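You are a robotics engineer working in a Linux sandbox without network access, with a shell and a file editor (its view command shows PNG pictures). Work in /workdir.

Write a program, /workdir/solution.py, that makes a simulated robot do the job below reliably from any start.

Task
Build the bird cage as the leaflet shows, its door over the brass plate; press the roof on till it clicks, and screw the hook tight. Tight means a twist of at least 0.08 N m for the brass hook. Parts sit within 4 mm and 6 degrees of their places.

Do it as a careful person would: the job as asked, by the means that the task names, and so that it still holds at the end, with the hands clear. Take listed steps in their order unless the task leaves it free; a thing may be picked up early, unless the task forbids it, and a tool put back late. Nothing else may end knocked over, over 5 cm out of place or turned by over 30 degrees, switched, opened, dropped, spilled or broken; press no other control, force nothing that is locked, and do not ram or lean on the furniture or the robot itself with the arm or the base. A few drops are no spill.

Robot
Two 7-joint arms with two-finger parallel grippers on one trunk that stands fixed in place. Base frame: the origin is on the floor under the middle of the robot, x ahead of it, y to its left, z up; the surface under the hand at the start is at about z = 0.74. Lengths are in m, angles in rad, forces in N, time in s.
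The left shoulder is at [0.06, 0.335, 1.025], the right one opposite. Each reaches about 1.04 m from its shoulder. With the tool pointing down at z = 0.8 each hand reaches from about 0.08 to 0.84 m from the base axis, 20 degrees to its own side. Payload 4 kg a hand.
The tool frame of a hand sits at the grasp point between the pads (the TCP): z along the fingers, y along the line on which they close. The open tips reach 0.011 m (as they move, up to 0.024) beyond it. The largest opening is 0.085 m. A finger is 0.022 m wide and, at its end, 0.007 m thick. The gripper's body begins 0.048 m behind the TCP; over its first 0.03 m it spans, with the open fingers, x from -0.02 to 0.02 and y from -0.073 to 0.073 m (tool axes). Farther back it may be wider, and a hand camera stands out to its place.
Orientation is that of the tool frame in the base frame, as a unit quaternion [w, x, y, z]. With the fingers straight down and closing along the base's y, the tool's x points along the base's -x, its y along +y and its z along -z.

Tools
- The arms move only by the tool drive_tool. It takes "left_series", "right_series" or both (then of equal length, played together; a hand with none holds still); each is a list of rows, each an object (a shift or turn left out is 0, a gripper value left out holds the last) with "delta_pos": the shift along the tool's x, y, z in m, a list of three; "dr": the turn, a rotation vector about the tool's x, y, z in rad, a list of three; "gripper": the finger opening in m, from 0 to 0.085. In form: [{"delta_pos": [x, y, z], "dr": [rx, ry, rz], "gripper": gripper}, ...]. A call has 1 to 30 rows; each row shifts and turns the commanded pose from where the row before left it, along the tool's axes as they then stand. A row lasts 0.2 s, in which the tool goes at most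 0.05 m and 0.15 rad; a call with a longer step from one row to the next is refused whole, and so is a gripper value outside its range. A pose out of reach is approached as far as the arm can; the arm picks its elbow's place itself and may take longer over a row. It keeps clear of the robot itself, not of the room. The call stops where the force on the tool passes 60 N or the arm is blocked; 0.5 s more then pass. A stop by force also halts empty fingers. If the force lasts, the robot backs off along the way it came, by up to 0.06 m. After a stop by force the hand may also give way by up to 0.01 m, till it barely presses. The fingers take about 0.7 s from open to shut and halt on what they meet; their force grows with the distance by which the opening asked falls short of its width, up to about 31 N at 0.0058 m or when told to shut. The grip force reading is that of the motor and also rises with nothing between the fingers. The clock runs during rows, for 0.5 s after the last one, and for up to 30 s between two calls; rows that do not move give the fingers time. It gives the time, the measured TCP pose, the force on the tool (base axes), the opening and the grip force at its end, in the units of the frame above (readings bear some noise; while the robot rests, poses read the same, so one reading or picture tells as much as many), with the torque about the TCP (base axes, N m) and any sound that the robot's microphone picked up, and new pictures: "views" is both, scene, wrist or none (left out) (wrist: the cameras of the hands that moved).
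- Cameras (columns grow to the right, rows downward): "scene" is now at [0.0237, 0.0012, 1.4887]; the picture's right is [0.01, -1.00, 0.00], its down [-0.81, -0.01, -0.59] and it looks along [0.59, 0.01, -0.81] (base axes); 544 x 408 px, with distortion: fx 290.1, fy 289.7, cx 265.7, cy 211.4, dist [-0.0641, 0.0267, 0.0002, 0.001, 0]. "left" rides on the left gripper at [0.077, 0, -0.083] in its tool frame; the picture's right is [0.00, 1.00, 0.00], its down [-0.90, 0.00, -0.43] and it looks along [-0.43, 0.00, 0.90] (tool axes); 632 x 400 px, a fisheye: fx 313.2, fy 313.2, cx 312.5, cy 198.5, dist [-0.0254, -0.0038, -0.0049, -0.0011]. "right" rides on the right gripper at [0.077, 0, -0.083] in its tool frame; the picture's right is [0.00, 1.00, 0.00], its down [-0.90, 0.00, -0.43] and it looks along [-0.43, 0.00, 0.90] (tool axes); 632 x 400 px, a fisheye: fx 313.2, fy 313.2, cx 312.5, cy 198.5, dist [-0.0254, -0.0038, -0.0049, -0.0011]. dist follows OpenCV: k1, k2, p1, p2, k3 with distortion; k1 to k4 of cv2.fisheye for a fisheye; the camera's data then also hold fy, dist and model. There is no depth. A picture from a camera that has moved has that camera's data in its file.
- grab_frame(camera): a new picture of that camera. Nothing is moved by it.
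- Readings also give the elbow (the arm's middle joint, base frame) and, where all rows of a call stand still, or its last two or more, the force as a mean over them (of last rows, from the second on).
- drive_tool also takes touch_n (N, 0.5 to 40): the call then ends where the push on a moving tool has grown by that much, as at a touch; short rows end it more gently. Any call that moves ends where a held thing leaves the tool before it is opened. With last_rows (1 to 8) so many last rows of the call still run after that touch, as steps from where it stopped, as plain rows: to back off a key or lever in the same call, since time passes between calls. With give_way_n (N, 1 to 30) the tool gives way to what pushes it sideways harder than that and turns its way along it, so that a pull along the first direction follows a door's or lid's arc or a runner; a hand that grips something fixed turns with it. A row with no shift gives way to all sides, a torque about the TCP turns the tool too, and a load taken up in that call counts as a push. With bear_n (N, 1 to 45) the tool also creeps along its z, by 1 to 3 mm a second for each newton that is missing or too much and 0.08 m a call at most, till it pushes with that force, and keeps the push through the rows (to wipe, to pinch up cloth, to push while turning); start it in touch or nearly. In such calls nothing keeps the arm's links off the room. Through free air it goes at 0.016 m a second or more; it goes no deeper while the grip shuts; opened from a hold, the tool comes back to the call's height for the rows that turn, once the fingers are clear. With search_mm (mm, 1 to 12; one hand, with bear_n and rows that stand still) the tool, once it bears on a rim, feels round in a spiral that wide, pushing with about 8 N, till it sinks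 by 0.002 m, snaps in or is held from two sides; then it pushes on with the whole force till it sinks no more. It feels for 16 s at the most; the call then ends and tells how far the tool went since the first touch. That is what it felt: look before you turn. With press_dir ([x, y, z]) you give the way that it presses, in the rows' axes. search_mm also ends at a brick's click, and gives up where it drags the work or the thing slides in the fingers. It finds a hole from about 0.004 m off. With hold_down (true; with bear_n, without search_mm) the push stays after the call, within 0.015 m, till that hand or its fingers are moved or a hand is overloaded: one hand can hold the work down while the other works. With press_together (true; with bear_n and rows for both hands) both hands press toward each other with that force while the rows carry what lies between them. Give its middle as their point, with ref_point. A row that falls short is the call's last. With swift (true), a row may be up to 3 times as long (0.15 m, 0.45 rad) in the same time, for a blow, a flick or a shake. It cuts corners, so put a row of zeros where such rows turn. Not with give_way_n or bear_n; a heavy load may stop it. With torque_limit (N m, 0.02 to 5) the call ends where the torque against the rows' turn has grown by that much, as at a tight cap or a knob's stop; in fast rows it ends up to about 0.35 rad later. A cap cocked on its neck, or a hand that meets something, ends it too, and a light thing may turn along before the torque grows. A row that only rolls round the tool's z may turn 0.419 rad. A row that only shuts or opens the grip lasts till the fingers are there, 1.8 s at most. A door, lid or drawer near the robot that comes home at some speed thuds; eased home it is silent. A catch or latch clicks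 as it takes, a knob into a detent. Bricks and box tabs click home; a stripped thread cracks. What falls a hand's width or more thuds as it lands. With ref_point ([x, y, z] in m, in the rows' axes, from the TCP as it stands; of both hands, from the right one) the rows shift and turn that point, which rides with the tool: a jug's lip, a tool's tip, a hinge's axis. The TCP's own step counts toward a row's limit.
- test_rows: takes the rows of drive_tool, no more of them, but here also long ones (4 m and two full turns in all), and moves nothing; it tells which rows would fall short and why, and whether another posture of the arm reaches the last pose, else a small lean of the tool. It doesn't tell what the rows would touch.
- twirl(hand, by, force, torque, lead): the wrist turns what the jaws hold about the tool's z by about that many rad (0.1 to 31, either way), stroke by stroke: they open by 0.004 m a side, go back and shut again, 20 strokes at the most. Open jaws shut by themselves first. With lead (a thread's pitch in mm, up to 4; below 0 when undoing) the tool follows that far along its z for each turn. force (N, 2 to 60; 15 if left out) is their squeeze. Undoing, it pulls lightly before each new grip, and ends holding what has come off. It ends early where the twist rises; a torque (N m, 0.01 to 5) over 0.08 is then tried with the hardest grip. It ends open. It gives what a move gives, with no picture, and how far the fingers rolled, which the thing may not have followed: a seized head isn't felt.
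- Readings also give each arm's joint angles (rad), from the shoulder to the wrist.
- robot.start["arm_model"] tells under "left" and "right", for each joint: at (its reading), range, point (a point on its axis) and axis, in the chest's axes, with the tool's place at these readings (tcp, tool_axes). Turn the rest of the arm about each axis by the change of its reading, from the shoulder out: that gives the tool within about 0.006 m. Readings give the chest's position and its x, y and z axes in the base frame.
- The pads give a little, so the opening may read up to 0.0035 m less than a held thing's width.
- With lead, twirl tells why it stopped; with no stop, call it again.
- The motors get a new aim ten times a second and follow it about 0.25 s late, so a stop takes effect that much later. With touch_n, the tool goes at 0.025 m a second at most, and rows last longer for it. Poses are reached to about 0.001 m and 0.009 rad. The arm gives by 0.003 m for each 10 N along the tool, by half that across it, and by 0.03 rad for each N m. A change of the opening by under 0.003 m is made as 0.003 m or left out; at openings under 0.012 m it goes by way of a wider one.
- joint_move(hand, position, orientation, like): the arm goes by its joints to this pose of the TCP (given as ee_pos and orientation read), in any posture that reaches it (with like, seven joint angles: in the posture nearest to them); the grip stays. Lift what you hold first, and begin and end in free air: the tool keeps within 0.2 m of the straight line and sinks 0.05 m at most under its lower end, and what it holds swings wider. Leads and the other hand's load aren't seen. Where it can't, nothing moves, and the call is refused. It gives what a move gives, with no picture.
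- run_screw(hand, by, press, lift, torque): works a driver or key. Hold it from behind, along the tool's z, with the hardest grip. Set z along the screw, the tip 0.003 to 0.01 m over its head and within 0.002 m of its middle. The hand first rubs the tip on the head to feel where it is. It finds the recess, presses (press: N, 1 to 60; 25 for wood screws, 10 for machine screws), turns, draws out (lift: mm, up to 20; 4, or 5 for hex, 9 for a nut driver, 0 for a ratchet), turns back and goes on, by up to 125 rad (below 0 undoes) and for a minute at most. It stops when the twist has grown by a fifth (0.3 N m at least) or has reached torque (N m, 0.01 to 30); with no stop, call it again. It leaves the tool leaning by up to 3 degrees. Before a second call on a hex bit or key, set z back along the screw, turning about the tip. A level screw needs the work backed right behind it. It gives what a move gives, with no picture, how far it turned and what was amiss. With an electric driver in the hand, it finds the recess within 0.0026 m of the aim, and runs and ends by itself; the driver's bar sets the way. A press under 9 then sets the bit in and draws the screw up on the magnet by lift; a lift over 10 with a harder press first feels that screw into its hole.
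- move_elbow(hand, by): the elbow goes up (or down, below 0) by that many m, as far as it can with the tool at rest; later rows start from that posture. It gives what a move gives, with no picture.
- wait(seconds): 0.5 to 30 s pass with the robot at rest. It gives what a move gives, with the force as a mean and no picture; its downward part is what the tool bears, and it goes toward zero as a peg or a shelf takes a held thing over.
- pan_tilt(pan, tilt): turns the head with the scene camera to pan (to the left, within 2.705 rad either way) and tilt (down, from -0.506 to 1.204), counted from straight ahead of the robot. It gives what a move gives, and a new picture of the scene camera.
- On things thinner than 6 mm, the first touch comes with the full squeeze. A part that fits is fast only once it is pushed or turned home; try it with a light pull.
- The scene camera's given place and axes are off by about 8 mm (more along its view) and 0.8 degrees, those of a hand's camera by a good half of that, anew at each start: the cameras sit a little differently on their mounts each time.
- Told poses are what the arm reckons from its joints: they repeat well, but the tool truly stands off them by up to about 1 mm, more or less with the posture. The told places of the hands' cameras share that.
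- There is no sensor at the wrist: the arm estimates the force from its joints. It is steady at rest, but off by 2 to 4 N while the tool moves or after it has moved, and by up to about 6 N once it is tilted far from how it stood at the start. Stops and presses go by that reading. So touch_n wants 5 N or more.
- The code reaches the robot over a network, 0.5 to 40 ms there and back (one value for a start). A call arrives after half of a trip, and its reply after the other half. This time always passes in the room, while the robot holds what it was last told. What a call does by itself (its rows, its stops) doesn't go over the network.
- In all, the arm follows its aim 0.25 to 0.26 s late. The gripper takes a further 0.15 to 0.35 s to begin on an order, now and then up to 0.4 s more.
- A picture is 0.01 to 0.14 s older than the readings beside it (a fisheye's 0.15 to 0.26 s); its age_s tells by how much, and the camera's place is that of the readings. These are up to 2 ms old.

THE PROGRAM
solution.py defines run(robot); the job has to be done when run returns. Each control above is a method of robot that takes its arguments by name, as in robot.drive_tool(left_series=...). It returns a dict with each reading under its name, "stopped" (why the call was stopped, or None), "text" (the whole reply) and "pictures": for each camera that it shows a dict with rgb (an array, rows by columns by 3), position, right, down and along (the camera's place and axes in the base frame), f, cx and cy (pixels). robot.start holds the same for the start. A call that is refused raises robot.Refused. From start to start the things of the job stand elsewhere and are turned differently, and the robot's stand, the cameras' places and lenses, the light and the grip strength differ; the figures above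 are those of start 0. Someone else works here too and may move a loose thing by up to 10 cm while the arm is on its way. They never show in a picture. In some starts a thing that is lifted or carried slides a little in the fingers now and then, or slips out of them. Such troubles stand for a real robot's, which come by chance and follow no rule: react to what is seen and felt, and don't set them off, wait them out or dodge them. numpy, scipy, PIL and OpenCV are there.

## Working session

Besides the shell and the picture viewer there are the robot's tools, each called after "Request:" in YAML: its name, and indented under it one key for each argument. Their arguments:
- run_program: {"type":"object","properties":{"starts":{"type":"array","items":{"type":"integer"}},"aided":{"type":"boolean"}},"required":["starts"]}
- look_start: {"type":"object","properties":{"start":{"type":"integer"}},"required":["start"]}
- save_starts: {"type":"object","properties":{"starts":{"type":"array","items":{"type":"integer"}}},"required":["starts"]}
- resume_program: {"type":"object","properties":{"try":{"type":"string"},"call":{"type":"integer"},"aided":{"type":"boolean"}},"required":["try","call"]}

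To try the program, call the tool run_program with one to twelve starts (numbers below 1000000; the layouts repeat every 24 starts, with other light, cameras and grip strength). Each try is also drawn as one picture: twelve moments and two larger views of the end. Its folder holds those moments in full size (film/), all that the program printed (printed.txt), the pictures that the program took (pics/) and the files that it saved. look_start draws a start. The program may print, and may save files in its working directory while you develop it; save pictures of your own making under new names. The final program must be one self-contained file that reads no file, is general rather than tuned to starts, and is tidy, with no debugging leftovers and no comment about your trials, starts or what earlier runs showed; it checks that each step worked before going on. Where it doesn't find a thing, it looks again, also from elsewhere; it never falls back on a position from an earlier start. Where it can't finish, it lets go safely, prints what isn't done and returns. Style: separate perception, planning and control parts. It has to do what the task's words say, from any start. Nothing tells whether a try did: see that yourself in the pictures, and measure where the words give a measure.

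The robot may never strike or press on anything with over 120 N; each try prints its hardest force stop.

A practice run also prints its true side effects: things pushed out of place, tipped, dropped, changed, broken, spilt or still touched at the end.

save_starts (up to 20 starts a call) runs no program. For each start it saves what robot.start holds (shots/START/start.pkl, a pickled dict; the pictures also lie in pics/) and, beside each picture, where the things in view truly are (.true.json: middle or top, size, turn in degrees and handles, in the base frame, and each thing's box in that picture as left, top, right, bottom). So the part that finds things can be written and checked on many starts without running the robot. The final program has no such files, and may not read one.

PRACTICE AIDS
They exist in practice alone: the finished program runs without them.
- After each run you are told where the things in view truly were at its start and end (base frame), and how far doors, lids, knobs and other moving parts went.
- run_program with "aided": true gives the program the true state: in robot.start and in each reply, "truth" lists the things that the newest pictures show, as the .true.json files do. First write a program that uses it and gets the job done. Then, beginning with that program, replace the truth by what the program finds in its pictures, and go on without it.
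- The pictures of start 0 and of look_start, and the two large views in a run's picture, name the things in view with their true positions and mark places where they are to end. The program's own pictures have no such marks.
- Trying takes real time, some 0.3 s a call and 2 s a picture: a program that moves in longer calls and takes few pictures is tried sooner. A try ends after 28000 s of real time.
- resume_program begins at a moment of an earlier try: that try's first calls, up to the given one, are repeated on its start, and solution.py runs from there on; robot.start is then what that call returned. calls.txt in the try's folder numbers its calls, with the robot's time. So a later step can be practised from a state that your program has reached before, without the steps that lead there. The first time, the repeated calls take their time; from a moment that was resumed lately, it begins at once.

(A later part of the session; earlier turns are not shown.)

```bash
cd /workdir && cat src/20_vision.py src/25_search.py
```

```text
# ======================================================================================
# Perception: pictures, and the fitting of shapes to their edges
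# ======================================================================================

# The hand camera as told, in the tool frame.
MOUNT = shift(0.0772, 0, -0.0832) @ turn("y", -25.45) @ turn("z", 90)


def spread(*mm_and_degrees):
    """How far a pose may be off, along and about its own x, y and z; 0 holds it fixed."""
    return np.array(mm_and_degrees, float) * [MM, MM, MM, DEG, DEG, DEG]


ARM_ERROR = spread(0.7, 0.7, 0.7, 0.12, 0.12, 0.12)
MOUNT_ERROR = spread(3.5, 3.5, 6.5, 0.4, 0.4, 0.4)


class Thing:
    """A shape at a pose; the pose is None while it is unknown."""

    def __init__(self, name, shape, pose=None):
        self.name, self.shape, self.pose = name, shape, pose


class Group(Thing):
    """Things that are fitted as one body, about a pose of its own."""

    def __init__(self, members, pose):
        self.members = {member: inverse(pose) @ member.pose for member in members}
        solids = [solid._replace(pose=place @ solid.pose)
                  for member, place in self.members.items() for solid in member.shape.solids]
        super().__init__(members[0].name, Shape(solids, members[0].shape.spacing), pose)

    def commit(self):
        for member, place in self.members.items():
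            member.pose = self.pose @ place


class Camera:
    """What is learnt about one camera: its mounting error and its colour cast."""

    def __init__(self, name):
        self.name = name
        self.pose = np.eye(4)
        self.grey = None


class Picture:
    """One picture. Its pose is the error of the arm that carried the camera."""

    def __init__(self, data, camera, opening=None):
        self.data, self.camera = data, camera
        self.rgb = data["rgb"].astype(np.float32)
        u, _, vt = np.linalg.svd(np.array([data["right"], data["down"], data["along"]]).T)
        self.told = shift(*data["position"])
        self.told[:3, :3] = u @ vt
        self.pose = np.eye(4)
        self.pads = None if opening is None else hand_shape(round(opening, 4))
        self.grey = None

    @property
    def carrier(self):
        return self.told @ self.pose

    @property
    def tool(self):
        return self.carrier @ inverse(MOUNT)

    @property
    def view(self):
        return self.carrier @ self.camera.pose

    def project(self, points):
        """Pixel positions of points, and which of them lie in the picture."""
        x, y, z = np.moveaxis(apply(inverse(self.view), points), -1, 0)
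        data, k = self.data, self.data["dist"]
        radius = np.hypot(x, y) + 1e-12
        angle = np.arctan2(radius, z)
        if data["model"] == "fisheye":
            a2 = np.minimum(angle, 1.2) ** 2
            scale = angle * (1 + a2 * (k[0] + a2 * (k[1] + a2 * (k[2] + a2 * k[3])))) / radius
            u, v = x * scale, y * scale
        else:
            a, b = x / np.maximum(z, 1e-3), y / np.maximum(z, 1e-3)
            r2 = a * a + b * b
            scale = 1 + r2 * (k[0] + r2 * (k[1] + r2 * k[4]))
            u = a * scale + 2 * k[2] * a * b + k[3] * (r2 + 2 * a * a)
            v = b * scale + 2 * k[3] * a * b + k[2] * (r2 + 2 * b * b)
        pixels = np.stack([data["f"] * u + data["cx"], data["fy"] * v + data["cy"]], -1)
        height, width = self.rgb.shape[:2]
        inside = (angle < 1.02) & (pixels > 3).all(-1) & (pixels < (width - 4, height - 4)).all(-1)
        return pixels, inside

    def sample(self, pixels):
        pixels = np.clip(pixels, -10, 2000).astype(np.float32)
        return cv2.remap(self.rgb, pixels, None, cv2.INTER_CUBIC, borderMode=cv2.BORDER_REPLICATE)

    def tones(self, colours):
        """Colours in the terms of MATERIALS."""
        if self.grey is None:
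            self.grey = self._table_grey()
        return raw_tones(colours) - self.grey

    def _table_grey(self):
        x, y = np.meshgrid(np.arange(0.44, 1.0, 0.006), np.arange(-0.58, 0.54, 0.006))
        pixels, inside = self.project(np.dstack([x, y, np.full_like(x, TABLE_Z)]))
        tones = raw_tones(self.sample(pixels))[inside]
        grey = np.array([4.4, -0.15, 0.08], np.float32) if self.camera.grey is None else self.camera.grey
        for width in (0.3, 0.2, 0.12, 0.1):
            alike = abs(tones[:, 1:] - grey[1:]).max(1) < width
            if alike.sum() > 300:
                grey = np.median(tones[alike], 0)
        self.camera.grey = grey
        return grey


def raw_tones(colours):
    r, g, b = np.moveaxis(np.log(np.maximum(colours, 0) + 6), -1, 0)
    return np.stack([0.3 * r + 0.55 * g + 0.15 * b, r - b, g - r], -1)


def likeness(tones, colours):
    """0 to 1: how well tones agree with rows of COLOURS. In shadow, colours say less."""
    off = (tones - colours[..., :3]) / colours[..., 3:]
    shade = np.maximum(-off[..., 0], 0)
    return np.exp(-0.5 * ((off[..., 0] + 0.6 * shade) ** 2 + (off[..., 1:] ** 2).sum(-1) / (1 + 0.7 * shade ** 2)))


def first_hits(things, eye, rays):
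    """Depth, material and face normal of what each ray meets first."""
    depth = np.full(len(rays), 10.0)
    material = np.full(len(rays), MATERIAL["unknown"])
    normal = np.zeros((len(rays), 3))
    for thing in things:
        shape = thing.shape
        start, ways = apply(inverse(thing.pose), eye), rays @ thing.pose[:3, :3] + 1e-12
        a, b = (shape.low - start) / ways, (shape.high - start) / ways
        entry = np.maximum(np.minimum(a, b).max(1), 0)
        near = np.flatnonzero((entry < np.maximum(a, b).min(1)) & (entry < depth))
        if len(near):
            distance, solid, face = shape.cast(start, ways[near])
            hit = distance < depth[near]
            depth[near[hit]] = distance[hit]
            material[near[hit]] = shape.materials[solid[hit]]
            normal[near[hit]] = face[hit] @ thing.pose[:3, :3].T
    return depth, material, normal


class Trace:
    """The edges of one thing that one picture should show, and the evidence across each."""
    STEP = 0.5

    def __init__(self, picture, thing, scenery, reach):
        self.picture, self.thing = picture, thing
        self._select(scenery)
        if len(self.points):
            self._scan(reach)

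    def _select(self, scenery):
        picture, pose = self.picture, self.thing.pose
        eye = picture.view[:3, 3]
        local, tangent = self.thing.shape.edges(apply(inverse(pose), eye))
        points, tangent = apply(pose, local), tangent @ pose[:3, :3].T
        across = np.cross(unit(points - eye), tangent)
        keep = picture.project(points)[1] & (np.linalg.norm(across, axis=1) > 0.25)
        local, points, tangent, across = local[keep], points[keep], tangent[keep], unit(across[keep])
        distance = np.linalg.norm(points - eye, axis=1)
        steps = np.array([-1.8, -0.15, 0.15, 1.8])[:, None, None] / picture.data["f"]
        rays = unit(unit(points - eye) + steps * across).reshape(-1, 3)
        depth, material, normal = (a.reshape(4, len(points), *a.shape[1:]) for a in first_hits(scenery, eye, rays))

        def same_face(i, j):
            return (material[i] == material[j]) & (np.linalg.norm(abs(normal[i]) - abs(normal[j]), axis=1) < 0.3)

        keep = abs(depth[1:3].min(0) - distance) < 1.5 * MM
        keep &= same_face(0, 1) & same_face(2, 3) & ~same_face(1, 2)
        keep &= (material != MATERIAL["hand"]).all(0) & (depth.min(0) > distance - 12 * MM)
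        self.points, self.sides = local[keep], material[1:3, keep]
        self.tangent, self.across = tangent[keep], across[keep]

    def _scan(self, reach):
        picture, points = self.picture, apply(self.thing.pose, self.points)
        self.pixels = picture.project(points)[0]
        along = unit(picture.project(points + 1e-4 * self.tangent)[0] - self.pixels)
        self.normal = along[:, ::-1] * (1, -1)
        side = picture.project(points + 1e-4 * self.across)[0] - self.pixels
        self.normal *= np.sign((self.normal * side).sum(1))[:, None]
        offsets = np.arange(-reach - 2, reach + 2.01, self.STEP)
        lines = self.pixels[:, None] + offsets[:, None] * self.normal[:, None]
        colours = np.mean([picture.sample(lines + k * along[:, None]) for k in (-2, -1, 0, 1, 2)], 0)
        self.offsets = offsets[4:-4]
        slope = np.linalg.norm(colours[:, 2:] - colours[:, :-2], axis=2)
        before, slope, after = slope[:, 2:-4], slope[:, 3:-3], slope[:, 4:-2]
        peak = (slope >= before) & (slope > after)
        self.places = self.offsets + self.STEP * peak * (after - before) / (2 * (2 * slope - before - after) + 1e-6)
        tones = picture.tones(colours)
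        plausible = [0.12 + likeness(tones[:, part], COLOURS[materials][:, None]) ** 0.5
                     for part, materials in zip((slice(1, -7), slice(7, -1)), self.sides)]
        contrast = (slope / (0.14 * colours[:, 4:-4].mean(2) + 6)) ** 2
        self.evidence = peak * contrast / (1 + contrast) * plausible[0] * plausible[1]

    def linearise(self):
        """Where each edge lies across its scan line now, and how that changes as it moves."""
        points = apply(self.thing.pose, self.points)
        moved = points + 1e-5 * np.vstack([np.zeros(3), np.eye(3)])[:, None]
        offsets = ((self.picture.project(moved)[0] - self.pixels) * self.normal).sum(2)
        return points, offsets[0], (offsets[1:] - offsets[0]).T / 1e-5


class Fit:
    """Adjusts the poses of things, cameras and pictures till the shapes' edges meet those seen.

    free maps each of them to its spread; targets are the things whose edges are used.
    """
    NOISE = 1.0     # pixels; more than one edge point's error, as neighbours err alike

    def __init__(self, pictures, targets, scenery, free, fingers=False):
        self.pictures, self.targets, self.free, self.fingers = pictures, targets, free, fingers
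        self.scenery = [t for t in scenery if t not in targets and t.pose is not None] + targets
        self.prior = {item: item.pose for item in free}
        self.scale = np.concatenate(list(free.values()))
        self.state = np.zeros(len(self.scale))
        self.traces, self.found = [], []
        self.information = np.eye(len(self.scale))

    def _set(self, state):
        self.state = state
        for item, six in zip(self.free, (state * self.scale).reshape(-1, 6)):
            item.pose = self.prior[item] @ twist(six)

    def _trace(self, reach):
        self.traces = []
        for picture in self.pictures:
            hand = [] if picture.pads is None else [Thing("pads", picture.pads, picture.tool)]
            for thing in self.targets + (hand if self.fingers else []):
                trace = Trace(picture, thing, self.scenery + hand, reach)
                if len(trace.points):
                    self.traces.append(trace)

    def _linearise(self):
        offsets, rows = [], []
        for trace in self.traces:
            picture, riding = trace.picture, trace.thing not in self.targets
            if riding:
                trace.thing.pose = picture.tool
            points, offset, gradient = trace.linearise()
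            movers = {trace.thing: (trace.thing.pose, 1), picture.camera: (picture.view, -1)}
            if not riding:
                movers[picture] = (picture.carrier, -1)
            block = np.zeros((len(points), len(self.free), 6))
            for index, item in enumerate(self.free):
                if item in movers:
                    pose, sign = movers[item]
                    axes = (pose @ inverse(item.pose) @ self.prior[item])[:3, :3]
                    block[:, index] = sign * np.c_[gradient @ axes, np.cross(points - pose[:3, 3], gradient) @ axes]
            offsets.append(offset)
            rows.append(block.reshape(len(points), -1) * self.scale)
        return np.concatenate(offsets), np.vstack(rows)

    def search(self, reach=14):
        """Draws many poses from the spreads and narrows down on those with most evidence."""
        self._trace(reach)
        if not self.traces:
            return self
        offsets, rows = self._linearise()
        evidence = np.vstack([trace.evidence for trace in self.traces])
        some = slice(None, None, len(rows) // 400 + 1)
        offsets, rows, evidence = offsets[some], rows[some], evidence[some]
        chance = np.random.default_rng(0)
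        draws = self.state + 1.2 * chance.standard_normal((3000, len(self.state))) * (self.scale > 0)
        draws[0] = self.state
        for blur in (reach / 5, reach / 7, reach / 10, 1.0, 0.7):
            smooth = gaussian_filter1d(evidence, blur / Trace.STEP, axis=1, mode="constant")
            smooth = np.log(0.15 + smooth * 2.5 * blur / Trace.STEP)
            smooth = np.pad(smooth - smooth.mean(1, keepdims=True), ((0, 0), (1, 1)))
            bins = np.rint((offsets + (draws - self.state) @ rows.T + reach) / Trace.STEP).astype(int) + 1
            score = smooth[np.arange(len(rows)), np.clip(bins, 0, smooth.shape[1] - 1)].sum(1)
            best = draws[np.argsort(2 * (draws ** 2).sum(1) - score)[:40]]
            steps = best[chance.integers(40, size=1500)] - best[chance.integers(40, size=1500)]
            draws = np.vstack([best, best[chance.integers(40, size=1500)] + steps * chance.random((1500, 1))])
        self._set(best[0])
        return self

    def refine(self, widths=(2.0, 1.5, 1.0)):
        """Least squares on the nearest good edges, taken from ever narrower bands."""
        for band in (widths, (0.8, 0.7, 0.6)):
            self._trace(math.ceil(3 * band[0]))
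            if not self.traces:
                break
            evidence = np.vstack([trace.evidence for trace in self.traces])
            places = np.vstack([trace.places for trace in self.traces])
            for width in np.repeat(band, 2):
                offsets, rows = self._linearise()
                misses = places - offsets[:, None]
                weights = evidence * np.exp(-0.5 * (misses / width) ** 2)
                best = np.arange(len(rows)), weights.argmax(1)
                miss, weight = misses[best], weights[best] / self.NOISE ** 2
                self.information = rows.T @ (rows * weight[:, None]) + np.eye(len(self.state))
                self._set(self.state + np.linalg.solve(self.information, rows.T @ (weight * miss) - self.state))
            hits = (abs(miss) < 1.0) & (evidence[best] > 0.2)
            self.found = np.split(hits, np.cumsum([len(trace.points) for trace in self.traces])[:-1])
        return self

    def support(self, thing, picture=None):
        """The share of a thing's edges against other materials that was found where it should be."""
        hits = [found[trace.sides[0] != trace.sides[1]] for trace, found in zip(self.traces, self.found)
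                if trace.thing is thing and picture in (None, trace.picture)]
        hits = np.concatenate(hits + [np.zeros(5, bool)])
        return hits.mean()


# ======================================================================================
# Perception: searching the whole table by colour
# ======================================================================================

class Chart:
    """Views from above, at any height, of how well the pictures' colours suit each material."""
    CELL = 0.004
    LEVEL = 0.008
    X, Y = np.meshgrid(np.arange(0.28, 1.1, CELL), np.arange(-0.72, 0.7, CELL), indexing="ij")
    RIM = 42        # cells around the part of the table that is searched

    def __init__(self, pictures):
        self.odds = {picture: self._odds(picture) for picture in pictures}
        self.layers = {}

    @staticmethod
    def _odds(picture):
        """Log odds of each material at each pixel; 0 where the hand hides the view."""
        tones = picture.tones(cv2.GaussianBlur(picture.rgb, (0, 0), 0.7))
        likely = np.array([likeness(tones, colour) for colour in COLOURS]) + 0.02
        rivals = likely[[MATERIAL[name] for name in ("table", "wood", "bamboo", "brass", "green", "china")]]
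        odds = np.log(0.2 + likely / rivals.mean(0)).astype(np.float32)
        a, b = np.meshgrid(np.arange(-1.1, 1.1, 0.02), np.arange(-0.1, 0.7, 0.02))
        rays = np.c_[np.sin(a.ravel()) * np.cos(b.ravel()), np.sin(b.ravel()), np.cos(a.ravel()) * np.cos(b.ravel())]
        eye, rays = picture.view[:3, 3], rays @ picture.view[:3, :3].T
        hidden = first_hits([Thing("hand", picture.pads, picture.tool)], eye, rays)[0] < 1
        clear = np.ones(odds.shape[1:], np.float32)
        for pixel in picture.project(eye + rays[hidden])[0]:
            cv2.circle(clear, np.rint(pixel).astype(int).tolist(), 9, 0, -1)
        return np.array([cv2.GaussianBlur(layer, (0, 0), 1.0) for layer in odds]) * clear

    def layer(self, material, level):
        if level not in self.layers:
            points = np.dstack([self.X, self.Y, np.full_like(self.X, TABLE_Z + level * self.LEVEL)])
            total, weights = 0, 0.3
            for picture, odds in self.odds.items():
                pixels, inside = picture.project(points)
                pixels = np.clip(pixels, -10, 2000).astype(np.float32)
                weight = (inside * unit(picture.view[:3, 3] - points)[..., 2] ** 4).astype(np.float32)
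                total = total + weight * np.array([cv2.remap(one, pixels, None, cv2.INTER_LINEAR) for one in odds])
                weights = weights + weight
            self.layers[level] = total / weights
        return self.layers[level][material]

    def _template(self, shape):
        """Points on a shape's top and on the table around it, about as many of each kind."""
        x, y = np.meshgrid(*(np.arange(shape.low[i] - 0.013, shape.high[i] + 0.014, 2 * MM) for i in (0, 1)))
        eye = np.array([0, 0, 9.0])
        rays = unit(np.c_[x.ravel(), y.ravel(), np.zeros(x.size)] - eye)
        depth, material, _ = first_hits([Thing("sought", shape, np.eye(4))], eye, rays)
        bare = material == MATERIAL["unknown"]
        points = eye + rays * np.where(bare, 9 / -rays[:, 2], depth)[:, None]
        material[bare] = MATERIAL["table"]
        near, far = (cv2.dilate((~bare).reshape(x.shape).astype(np.uint8), np.ones((k, k))).ravel() for k in (5, 15))
        kinds = np.c_[material, np.rint(points[:, 2] / self.LEVEL).astype(int)]
        usable = ~bare | (far > near)
        chance, chosen = np.random.default_rng(0), []
        for kind in np.unique(kinds[usable], axis=0):
            members = np.flatnonzero(usable & (kinds == kind).all(1))
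            chosen += list(chance.choice(members, min(int(1.2 * math.sqrt(len(members))), 50), replace=False))
        return points[chosen, :2], kinds[chosen]

    def places(self, shape, yaws, taken=()):
        """Yields the upright poses at which the colours suit the shape best, away from the points taken."""
        points, kinds = self._template(shape)
        rim, (rows, columns) = self.RIM, self.X.shape
        scores = np.zeros((len(yaws), rows - 2 * rim, columns - 2 * rim), np.float32)
        for score, yaw in zip(scores, yaws):
            cells = np.rint(points @ turn("z", yaw)[:2, :2].T / self.CELL).astype(int).clip(-rim, rim) + rim
            for (i, j), kind in zip(cells, kinds):
                score += self.layer(*kind)[i:i + score.shape[0], j:j + score.shape[1]]
        x, y = self.X[rim:-rim, rim:-rim], self.Y[rim:-rim, rim:-rim]
        for point in taken:
            scores[:, np.hypot(x - point[0], y - point[1]) < 0.025] = -np.inf
        while scores.max() > 0:
            k, i, j = np.unravel_index(scores.argmax(), scores.shape)
            yield upright(x[i, j], y[i, j], TABLE_Z, yaws[k])
            alike = abs((np.array(yaws) - yaws[k] + 180) % 360 - 180) < 20
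            scores[alike[:, None, None] & (np.hypot(x - x[i, j], y - y[i, j]) < 0.02)] = -np.inf
```

```bash
cd /workdir && cat src/30_scene.py src/40_reach.py src/50_plans.py
```

```text
# ======================================================================================
# Perception: the things on the table
# ======================================================================================

ROUGH = spread(7, 7, 0, 0, 0, 4)
FINE = spread(2, 2, 0, 0, 0, 1.2)
GOOD_FIT = 0.4


class Scene:
    """All things of the job, as last seen."""

    def __init__(self):
        self.frame = Thing("cage frame", FRAME)
        self.pan = Thing("floor pan", PAN)
        self.rack = Thing("grille rack", RACK)
        self.front = Thing("front grille", FRONT_GRILLE)
        self.sides = [Thing(f"{which} side grille", SIDE_GRILLE) for which in ("first", "second")]
        self.back = Thing("back grille", BACK_GRILLE)
        self.cups = [Thing(f"{which} seed cup", CUP) for which in ("first", "second")]
        self.perch = Thing("perch", PERCH)
        self.perch_holder = Thing("perch holder", PERCH_HOLDER)
        self.door = Thing("sliding door", DOOR)
        self.door_holder = Thing("door holder", DOOR_HOLDER)
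        self.roof = Thing("roof", ROOF)
        self.hook = Thing("hook", HOOK)
        self.table = Thing("table", TABLE, np.eye(4))
        self.things = [self.frame, self.pan, self.rack, self.front, *self.sides, self.back, *self.cups,
                       self.perch, self.perch_holder, self.door, self.door_holder, self.roof, self.hook]
        self.holders = {self.rack: [self.front, *self.sides, self.back], self.perch_holder: [self.perch],
                        self.door_holder: [self.door, self.hook]}
        self.slack = {self.rack: spread(4, 0.6, 0, 1.2, 0, 0.3), self.perch_holder: spread(4, 0.7, 0, 0, 0, 0.5),
                      self.door_holder: spread(2, 1, 0, 1.5, 0, 2)}

    def company(self, thing):
        """The thing with its holder and all else that is still in that holder."""
        for holder, parts in self.holders.items():
            if thing is holder or thing in parts:
                return [holder] + parts
        return [thing]

    def taken(self, part):
        for parts in self.holders.values():
            if part in parts:
                parts.remove(part)

    def scenery(self, without=()):
        return [thing for thing in self.things + [self.table] if thing not in without]

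    def adjust(self, members, pictures, play, reach=14, enough=GOOD_FIT):
        """Refits things that stand together. Returns whether they were seen there."""
        group = Group(members, members[0].pose)
        free = {group: play, **{picture: ARM_ERROR for picture in pictures}}
        fit = Fit(pictures, [group], self.scenery(members), free).search(reach).refine()
        seen = max(fit.support(group, picture) for picture in pictures) > enough
        if seen:
            group.commit()
        return seen

    def relocate(self, thing, pictures, play):
        """Refits a thing; one in a holder with that holder first. Returns whether it was seen."""
        holder, *parts = self.company(thing)
        if not parts:
            return self.adjust([thing], pictures, play)
        if not self.adjust([holder] + parts, pictures, play, enough=0.6 * GOOD_FIT):
            return False
        seen = {part: self.adjust([part], pictures, self.slack[holder]) for part in parts}
        return seen.get(thing, any(seen.values()))

    def calibrate(self, pictures):
        """Fits the hand cameras' mounting errors: to the finger pads first, then also to the frame."""
        cameras = {picture.camera: MOUNT_ERROR for picture in pictures}
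        for camera in cameras:
            own = [picture for picture in pictures if picture.camera is camera]
            Fit(own, [], [], {camera: MOUNT_ERROR}, fingers=True).search(40).search(24).search(10).refine()
        free = {self.frame: ROUGH, **cameras, **{picture: ARM_ERROR for picture in pictures}}
        Fit(pictures, [self.frame], self.scenery(), {self.frame: ROUGH}).search(14).refine()
        fit = Fit(pictures, [self.frame], self.scenery(), free, fingers=True).refine((3, 2, 1.5)).refine()
        return all(fit.support(self.frame, picture) > GOOD_FIT for picture in pictures)

    def sight(self, load, tool, slip, receivers, pictures, hands):
        """Fits a held part against the things that are to receive it. Returns whether it was seen."""
        held = Group([load], tool)
        free = {held: slip, **{picture: ARM_ERROR for picture in pictures}, **receivers}
        targets = [held] + [thing for thing in {self.frame: None, **receivers}]
        fit = Fit(pictures, targets, self.scenery([load]) + hands, free).search().refine()
        seen = max(fit.support(held, picture) for picture in pictures) > GOOD_FIT
        if seen:
            held.commit()
        return seen


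# ======================================================================================
# Planning: what the arms can reach
# ======================================================================================

SIGN = {"left": 1, "right": -1}
UPPER_ARM, FOREARM, WRIST = 0.4208, 0.3144, 0.3095
WRIST_LIMITS = np.array([3.054, 2.042, 3.054])
SWIVELS = np.arange(-40, 51, 10) * DEG      # of the elbow about the shoulder-wrist line, from straight up
TOO_HARD = 30.0
TRAVEL_Z = 1.03

Posture = namedtuple("Posture", "strain joints elbow")


def shoulder(side):
    return np.array([0.06, 0.335 * SIGN[side], 1.025])


def wrist_of(poses):
    return poses[..., :3, 3] - WRIST * poses[..., :3, 2]


def posture(side, poses):
    """The easiest way to hold the arm through a path: its strain, first joints and elbows."""
    poses = np.reshape(poses, (-1, 4, 4))
    line = wrist_of(poses) - shoulder(side)
    span = np.linalg.norm(line, axis=1, keepdims=True)
    if span.max() > UPPER_ARM + FOREARM - 0.003 or span.min() < 0.255:
        return Posture(np.inf, None, None)
    line = line / span
    above = unit(UP - line * line[:, 2:])
    outward = np.cross(above, line) * SIGN[side]
    along = (UPPER_ARM ** 2 - FOREARM ** 2 + span ** 2) / (2 * span)
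    swivel = SWIVELS[:, None, None]
    upper = along * line + np.sqrt(UPPER_ARM ** 2 - along ** 2) * (np.cos(swivel) * above + np.sin(swivel) * outward)
    fore = unit(span * line - upper)
    hinge = unit(np.cross(upper, fore))
    hand = np.stack([np.cross(hinge, fore), hinge, fore], -2) @ (poses[:, :3, :3] * (-1, -1, 1))
    wrists = np.array([np.stack([np.arctan2(flip * hand[..., 1, 2], flip * hand[..., 0, 2]),
                                 flip * np.arccos(np.clip(hand[..., 2, 2], -1, 1)),
                                 np.arctan2(flip * hand[..., 2, 1], -flip * hand[..., 2, 0])], -1)
                       for flip in (1, -1)])
    elbows = shoulder(side) + upper
    margin = (WRIST_LIMITS - abs(np.unwrap(wrists, axis=2))).min((2, 3))
    strain = ((SWIVELS / 0.7) ** 2 + (wrists[..., 0] ** 2).max(2) / 4
              + (np.maximum(0.45 - margin, 0) / 0.12) ** 2 + np.where(margin < 0.08, np.inf, 0)
              + (np.maximum(0.3 - abs(wrists[..., 1]).min(2), 0) / 0.12) ** 2
              + (np.maximum(abs(elbows[..., 1]).max(1) - 0.48, 0) / 0.03) ** 2
              + (max(span.max() - 0.70, 0) / 0.012) ** 2 + (max(0.30 - span.min(), 0) / 0.02) ** 2)
    flip, best = np.unravel_index(strain.argmin(), strain.shape)
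    joints = np.r_[shoulder_joints(unit(upper[best, 0]), fore[best, 0], line[0]), wrists[flip, best, 0]]
    joints[::2] *= SIGN[side] * np.array([-1, 1, 1, 1])
    return Posture(strain[flip, best], joints, elbows[best])


def shoulder_joints(upper, fore, heading):
    lean = 1 if upper[:2] @ heading[:2] >= 0 else -1
    first, second = math.atan2(lean * upper[1], lean * upper[0]), lean * math.acos(upper[2])
    x, y, z = fore @ (turn("z", first / DEG) @ turn("y", second / DEG))[:3, :3]
    return first, second, math.atan2(y, x), math.acos(z)


def line_path(start, end, step=0.04, angle=7.0, long_way=False):
    """Poses along a straight way, without its start. The long way turns the other way round."""
    six = untwist(inverse(start) @ end)
    degrees = np.linalg.norm(six[3:]) / DEG
    if long_way:
        six[3:] *= 1 - 360 / degrees
        degrees = 360 - degrees
    count = max(1, math.ceil(np.linalg.norm(six[:3]) / step), math.ceil(degrees / angle))
    shares = np.arange(1, count + 1)[:, None] / count
    steps = np.tile(np.eye(4), (count, 1, 1))
    steps[:, :3, 3], steps[:, :3, :3] = shares * six[:3], Rotation.from_rotvec(shares * six[3:]).as_matrix()
    return list(start @ steps)


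def drawn_in(side, pose):
    """The pose, moved level toward the shoulder till it is within easy reach."""
    line = wrist_of(pose) - shoulder(side)
    allowed = math.sqrt(max(0.712 ** 2 - line[2] ** 2, 0))
    return shift(*line[:2] * (min(allowed / np.linalg.norm(line[:2]), 1) - 1)) @ pose


def lofted(side, pose):
    """The pose, lifted clear of all that stands on the table."""
    return drawn_in(side, raised(pose, max(TRAVEL_Z - pose[2, 3], 0)))


def viewpoint(target, azimuth, elevation, distance, roll=0):
    """The tool pose whose camera looks at target along a heading, tipped down by elevation."""
    camera = (shift(*target) @ turn("z", azimuth) @ turn("y", 90 + elevation)
              @ turn("z", roll - 90) @ shift(z=-distance))
    return camera @ inverse(MOUNT)


# ======================================================================================
# Planning: grips, transfers, views and the way of the rack
# ======================================================================================

CARRY_Z = TABLE_Z + PIN_TOP + 8 * MM    # a carried part's underside passes this high
UNSEAT = 0.05                           # a part is free of its holder this far up
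BACK_OFF = 0.04                         # the last stretch to a grip runs along the fingers

# width: of the part between the pads; opening: of the fingers on their way to it;
# poses: tool poses in the part's frame, each with its cost; turns: yaws at which the part looks the same.
Grips = namedtuple("Grips", "width opening poses turns")
Transfer = namedtuple("Transfer", "cost grip start_turn goal_turn long_way joints")


def pinch(x, y, z, width, yaw=0, lean=0, camera=1):
    """A tool pose from above with the middle of its fingertips at (x, y, z).

    It closes across the direction yaw; lean tips the wrist toward that direction,
    and camera tells whether the camera rides on that side (1) or on the other (-1).
    """
    return (shift(x * MM, y * MM, z * MM) @ turn("z", yaw) @ turn("y", lean) @ turn("z", 90 - 90 * camera)
            @ turn("x", 180) @ shift(z=-fingertip(width)))


def dip(lean):
    """How far a leaning fingertip's corner lies under its middle, in mm."""
    return 11 * abs(math.sin(lean * DEG))


def rail_grip(x, lean, camera):
    """A tool pose that holds a grille's top rail flat between the pads."""
    return pinch(x, 0, 142, 0.006, 0, lean, camera) @ shift(z=0.017)


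PAN_GRIPS = Grips(0.003, 0.03, [(pinch(x, -68.5, 11, 0.003, 0, 0, camera), (x / 40) ** 2)
                                for x in (-20, 0, 20) for camera in (1, -1)], QUARTERS)
GRILLE_GRIPS = Grips(0.006, 0.03, [(rail_grip(x, lean, camera), (x / 25) ** 2 + (lean / 30) ** 2)
                                   for x in (-30, -15, 0, 15, 30) for lean in range(-50, 51, 5)
                                   for camera in (1, -1) if camera * lean < 25], (0,))
CUP_GRIPS = Grips(0.037, 0.06, [(pinch(-5 * math.sin(lean * DEG), 0, 13.5 + dip(lean), 0.037, 0, lean, camera),
                                 (lean / 40) ** 2)
                                for lean in (35, 45, 55) for camera in (1, -1)], range(0, 360, 10))
PERCH_GRIPS = Grips(0.012, 0.035, [(pinch(x, 0, dip(lean) - 10, 0.012, 0, lean, camera),
                                    (x / 25) ** 2 + (lean / 20) ** 2)
                                   for x in (-30, -15, 0, 15, 30) for lean in (-15, 0, 15)
                                   for camera in (1, -1)], (0, 180))
DOOR_GRIPS = Grips(0.014, 0.032, [(pinch(0, -4 - 11 * math.cos(lean * DEG), 55, 0.014, -90, lean, camera),
                                   ((lean - 25) / 15) ** 2 + 6 * (camera < 0))
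                                  for lean in range(10, 41, 5) for camera in (1, -1)], (0,))
ROOF_GRIPS = Grips(0.0275, 0.06, [(pinch(0, 0, 38, 0.0275, yaw, lean, camera) @ shift(z=-dip(lean) * MM),
                                  (lean / 10) ** 2)
                                 for yaw in (0, 45) for lean in (0, 10, 20) for camera in (1, -1)], QUARTERS)
HOOK_GRIPS = Grips(0.026, 0.04, [(pinch(0, 0, 3, 0.026), 0)], (0, 180))


class Clutter:
    """The things that a hand has to keep clear of."""

    def __init__(self, things):
        self.points = np.vstack([apply(t.pose, t.shape.cloud) for t in things if t.pose is not None])

    def clearance(self, shape, poses, limit=0.03):
        return min(shape.distance(apply(inverse(pose), self.points), limit) for pose in poses)

    def crowding(self, poses, opening):
        """A cost that grows as a hand at these poses comes near to anything."""
        room = self.clearance(hand_shape(opening), poses, 0.012)
        return ((0.012 - room) / 0.003) ** 2 if room > 1.5 * MM else np.inf


def at_height(pose, z):
    return raised(pose, z - pose[2, 3])


def carry_height(shape, goal):
    return max(CARRY_Z - shape.low[2], goal[2, 3] + 0.022)


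def way_out(side, part_pose, grip, height):
    """Tool poses from a grip up to the carrying height: straight up first, then drawn in if need be."""
    low = part_pose @ grip
    high = at_height(part_pose, height) @ grip
    return [low, raised(low, min(UNSEAT, high[2, 3] - low[2, 3])), drawn_in(side, high)]


def way_in(goal, grip, height):
    return [at_height(goal, height) @ grip, goal @ grip]


def stop_cost(side, clutter, way, opening):
    """How hard a way to or from a grip is on the arm, and how near to things it takes the hand."""
    low = min(way, key=lambda pose: pose[2, 3])
    strain = posture(side, way + [low @ shift(z=-BACK_OFF)]).strain
    if strain > TOO_HARD:
        return np.inf
    return strain + clutter.crowding([raised(low, z) for z in (0.008, 0.04, 0.08, 0.12)], opening)


def plan_transfer(side, part, goal, grips, things):
    """The easiest grip and way to take a part to its goal, or None."""
    clutter = Clutter([thing for thing in things if thing is not part])
    origin, height = levelled(part.pose), carry_height(part.shape, goal)
    options = []
    for grip, cost in grips.poses:
        ends = [(stop_cost(side, clutter, way_in(goal @ turn("z", yaw), grip, height), grips.width + 0.008), yaw)
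                for yaw in grips.turns]
        if min(ends)[0] < TOO_HARD:
            starts = [(stop_cost(side, clutter, way_out(side, origin @ turn("z", yaw), grip, height),
                                 grips.opening), yaw) for yaw in grips.turns]
            options += [Transfer(cost + a + b, grip, turn("z", first), turn("z", last), False, None)
                        for a, first in starts for b, last in ends if a + b < TOO_HARD]
    plans = []
    for option in sorted(options, key=lambda option: option.cost)[:60]:
        low, free, high = way_out(side, origin @ option.start_turn, option.grip, height)
        over, end = way_in(goal @ option.goal_turn, option.grip, height)
        rise = [pose @ inverse(option.grip) for pose in line_path(free, high, 0.03)]
        if np.linalg.norm(high[:2, 3] - low[:2, 3]) > MM and clutter.clearance(part.shape, rise) < 6 * MM:
            continue
        for long_way in (False, True)[:1 + (gap(high, over)[1] > 60)]:
            way = [lofted(side, low), low, free, high] + line_path(high, over, 0.08, 15, long_way) + [end]
            strain, joints, _ = posture(side, way)
            if strain < TOO_HARD:
                plans.append(option._replace(cost=option.cost + strain + len(way) / 20,
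                                             long_way=long_way, joints=joints))
    return min(plans, key=lambda plan: plan.cost, default=None)


def grille_seat(frame, facing):
    """Where a grille stands whose y axis points into the cage, facing that many degrees from its back."""
    return frame @ turn("z", facing - 90) @ shift(0, -GROOVE, SILL)


def drag_stops(start, heading, distance, yaw):
    """The rack's poses as it is turned on the spot, drawn straight and turned again.

    Its handle is the front grille, which would slide in its slot if pushed sideways.
    """
    turned = upright(*start[:3, 3], heading)
    drawn = turned @ shift(y=-distance)
    return [start, turned, drawn, upright(*drawn[:3, 3], yaw)]


def plan_handle_grip(side, stops, handle):
    """The best grip on the handle for taking the rack through its stops, and the joints to begin with."""
    places = [pose @ handle for a, b in zip(stops, stops[1:]) for pose in [a] + line_path(a, b, 0.03, 10)]
    options = []
    for lean, camera in itertools.product((-20, 0, 20), (1, -1)):
        grip = rail_grip(0, lean, camera)
        way = [place @ grip for place in places]
        strain, joints, _ = posture(side, [lofted(side, way[0])] + way + [lofted(side, way[-1])])
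        options.append((strain + (lean / 20) ** 2, grip, joints))
    cost, grip, joints = min(options, key=lambda option: option[0])
    return (grip, joints) if cost < TOO_HARD else None


def plan_drag(side, rack, front, things, price):
    """The rack's stops on a free way to the place that price likes best, or None.

    things are those that do not ride on the rack; price gives a cost for each of many rack poses.
    """
    yaws = yaw_of(rack.pose) + np.arange(-60, 61, 5)
    distances = np.arange(-18, 19) * 0.01
    drawn = np.array([[drag_stops(rack.pose, yaw, distance, yaw)[2] for distance in distances] for yaw in yaws])
    ends = np.tile(np.array([turn("z", yaw) for yaw in yaws]), (len(yaws), len(distances), 1, 1, 1))
    ends[..., 3] = drawn[:, :, None, :, 3]
    points = np.unique(np.round(Clutter(things).points[:, :2] / 0.008), axis=0) * 0.008
    points = points[np.linalg.norm(points - rack.pose[:2, 3], axis=1) < 0.35]
    room = np.array([abs((points - row[..., None, :2, 3]) @ row[..., :2, :2] - (0, 0.005)).max(-1).min(-1, initial=1)
                     for row in ends])
    mid_yaw, mid_distance = len(yaws) // 2, len(distances) // 2
    free = room >= min(0.117, room[mid_yaw, mid_distance, mid_yaw] - MM)
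    free &= (abs(ends[..., 1, 3]) < 0.42) & (ends[..., 0, 3] > 0.56) & (ends[..., 0, 3] < 0.83)
    i, j, k = np.indices(free.shape)
    costs = price(ends) + (abs(i - mid_yaw) + abs(j - mid_distance) + abs(k - i)) / 2

    def between(a, b):
        return slice(min(a, b), max(a, b) + 1)

    tried = 0
    for i, j, k in sorted(np.argwhere(free & (costs < 2 * TOO_HARD)).tolist(), key=lambda index: costs[tuple(index)]):
        if (free[mid_yaw, mid_distance, between(mid_yaw, i)].all() and free[i, between(mid_distance, j), i].all()
                and free[i, j, between(i, k)].all()):
            stops = drag_stops(rack.pose, yaws[i], distances[j], yaws[k])
            if plan_handle_grip(side, stops, inverse(rack.pose) @ levelled(front.pose)):
                return stops
            tried += 1
            if tried == 200:
                break
    return None


def reach_price(side, rack, seats, things):
    """Prices rack poses by how hard they make it to take grilles to their seats."""
    clutter = Clutter(things)

    def price(ends):
        total = 0
        for part, seat in seats.items():
            height = carry_height(part.shape, seat)
            lift = UNSEAT if part.shape is BACK_GRILLE else height - part.pose[2, 3]
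            easiest = np.full(ends.shape[:-2], np.inf)
            for grip, cost in GRILLE_GRIPS.poses:
                cost += stop_cost(side, clutter, way_in(seat, grip, height), GRILLE_GRIPS.opening)
                if cost < TOO_HARD:
                    wrists = ends @ np.r_[wrist_of(inverse(rack.pose) @ raised(part.pose, lift) @ grip), 1]
                    span = np.linalg.norm(wrists[..., :3] - shoulder(side), axis=-1)
                    easiest = np.minimum(easiest, cost + (np.maximum(span - 0.69, 0) / 0.008) ** 2)
            total = total + np.where(easiest < 18, easiest, np.inf)
        return total
    return price


def home_price(home):
    """Prices rack poses by how far they are from home."""
    def price(ends):
        distance = np.linalg.norm(ends[..., :2, 3] - home[:2, 3], axis=-1)
        degrees = np.arccos(np.clip(ends[..., :2, 0] @ home[:2, 0], -1, 1)) / DEG
        return (distance / 0.006) ** 2 + (degrees / 4) ** 2
    return price


def body(side, pose, elbow):
    """Balls that cover an arm: their middles and radii."""
    joints = [shoulder(side), elbow, wrist_of(pose), apply(pose, (0, 0, -0.06))]
    middles = np.vstack([np.linspace(a, b, 8) for a, b in zip(joints, joints[1:])]
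                        + [apply(pose, [(0.075, 0, -0.12), (0, 0.035, -0.01), (0, -0.035, -0.01)])])
    return middles, np.r_[np.full(24, 0.058), 0.05, 0.035, 0.035]


def room_between(a, b):
    return (np.linalg.norm(a[0][:, None] - b[0], axis=2) - a[1][:, None] - b[1]).min()


def plan_views(side, target, wish, things, other_bodies, sights=()):
    """Where a hand's camera sees target as nearly as it can from wish (azimuth, elevation, distance).

    Yields the poses of a way there and the joints to begin with, the best first.
    """
    clutter = Clutter(things)
    options = []
    for across, up, back, roll in itertools.product(range(-45, 46, 15), (-15, 0, 15), (0, 0.04, 0.08),
                                                    (0, 180, 45, -45, 135, -135)):
        view = viewpoint(target, wish[0] + across, wish[1] + up, wish[2] + back, roll)
        standoff = shift(*unit((view @ MOUNT)[:3, 3] - target) * 0.06) @ view
        way = [lofted(side, standoff), standoff, view]
        strain, joints, elbows = posture(side, way)
        cost = strain + (across / 20) ** 2 + (up / 15) ** 2 + back / 0.03 + (roll % 180 > 0)
        if cost < TOO_HARD:
            options.append((cost, way, joints, elbows[-1]))
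    for _, way, joints, elbow in sorted(options, key=lambda option: option[0]):
        own = body(side, way[-1], elbow)
        if all(room_between(own, other) > 0.025 for other in other_bodies) and own[0][:, 2].min() > 0.8:
            if clutter.clearance(hand_shape(0.085), way) > 0.025:
                yield way, joints
```

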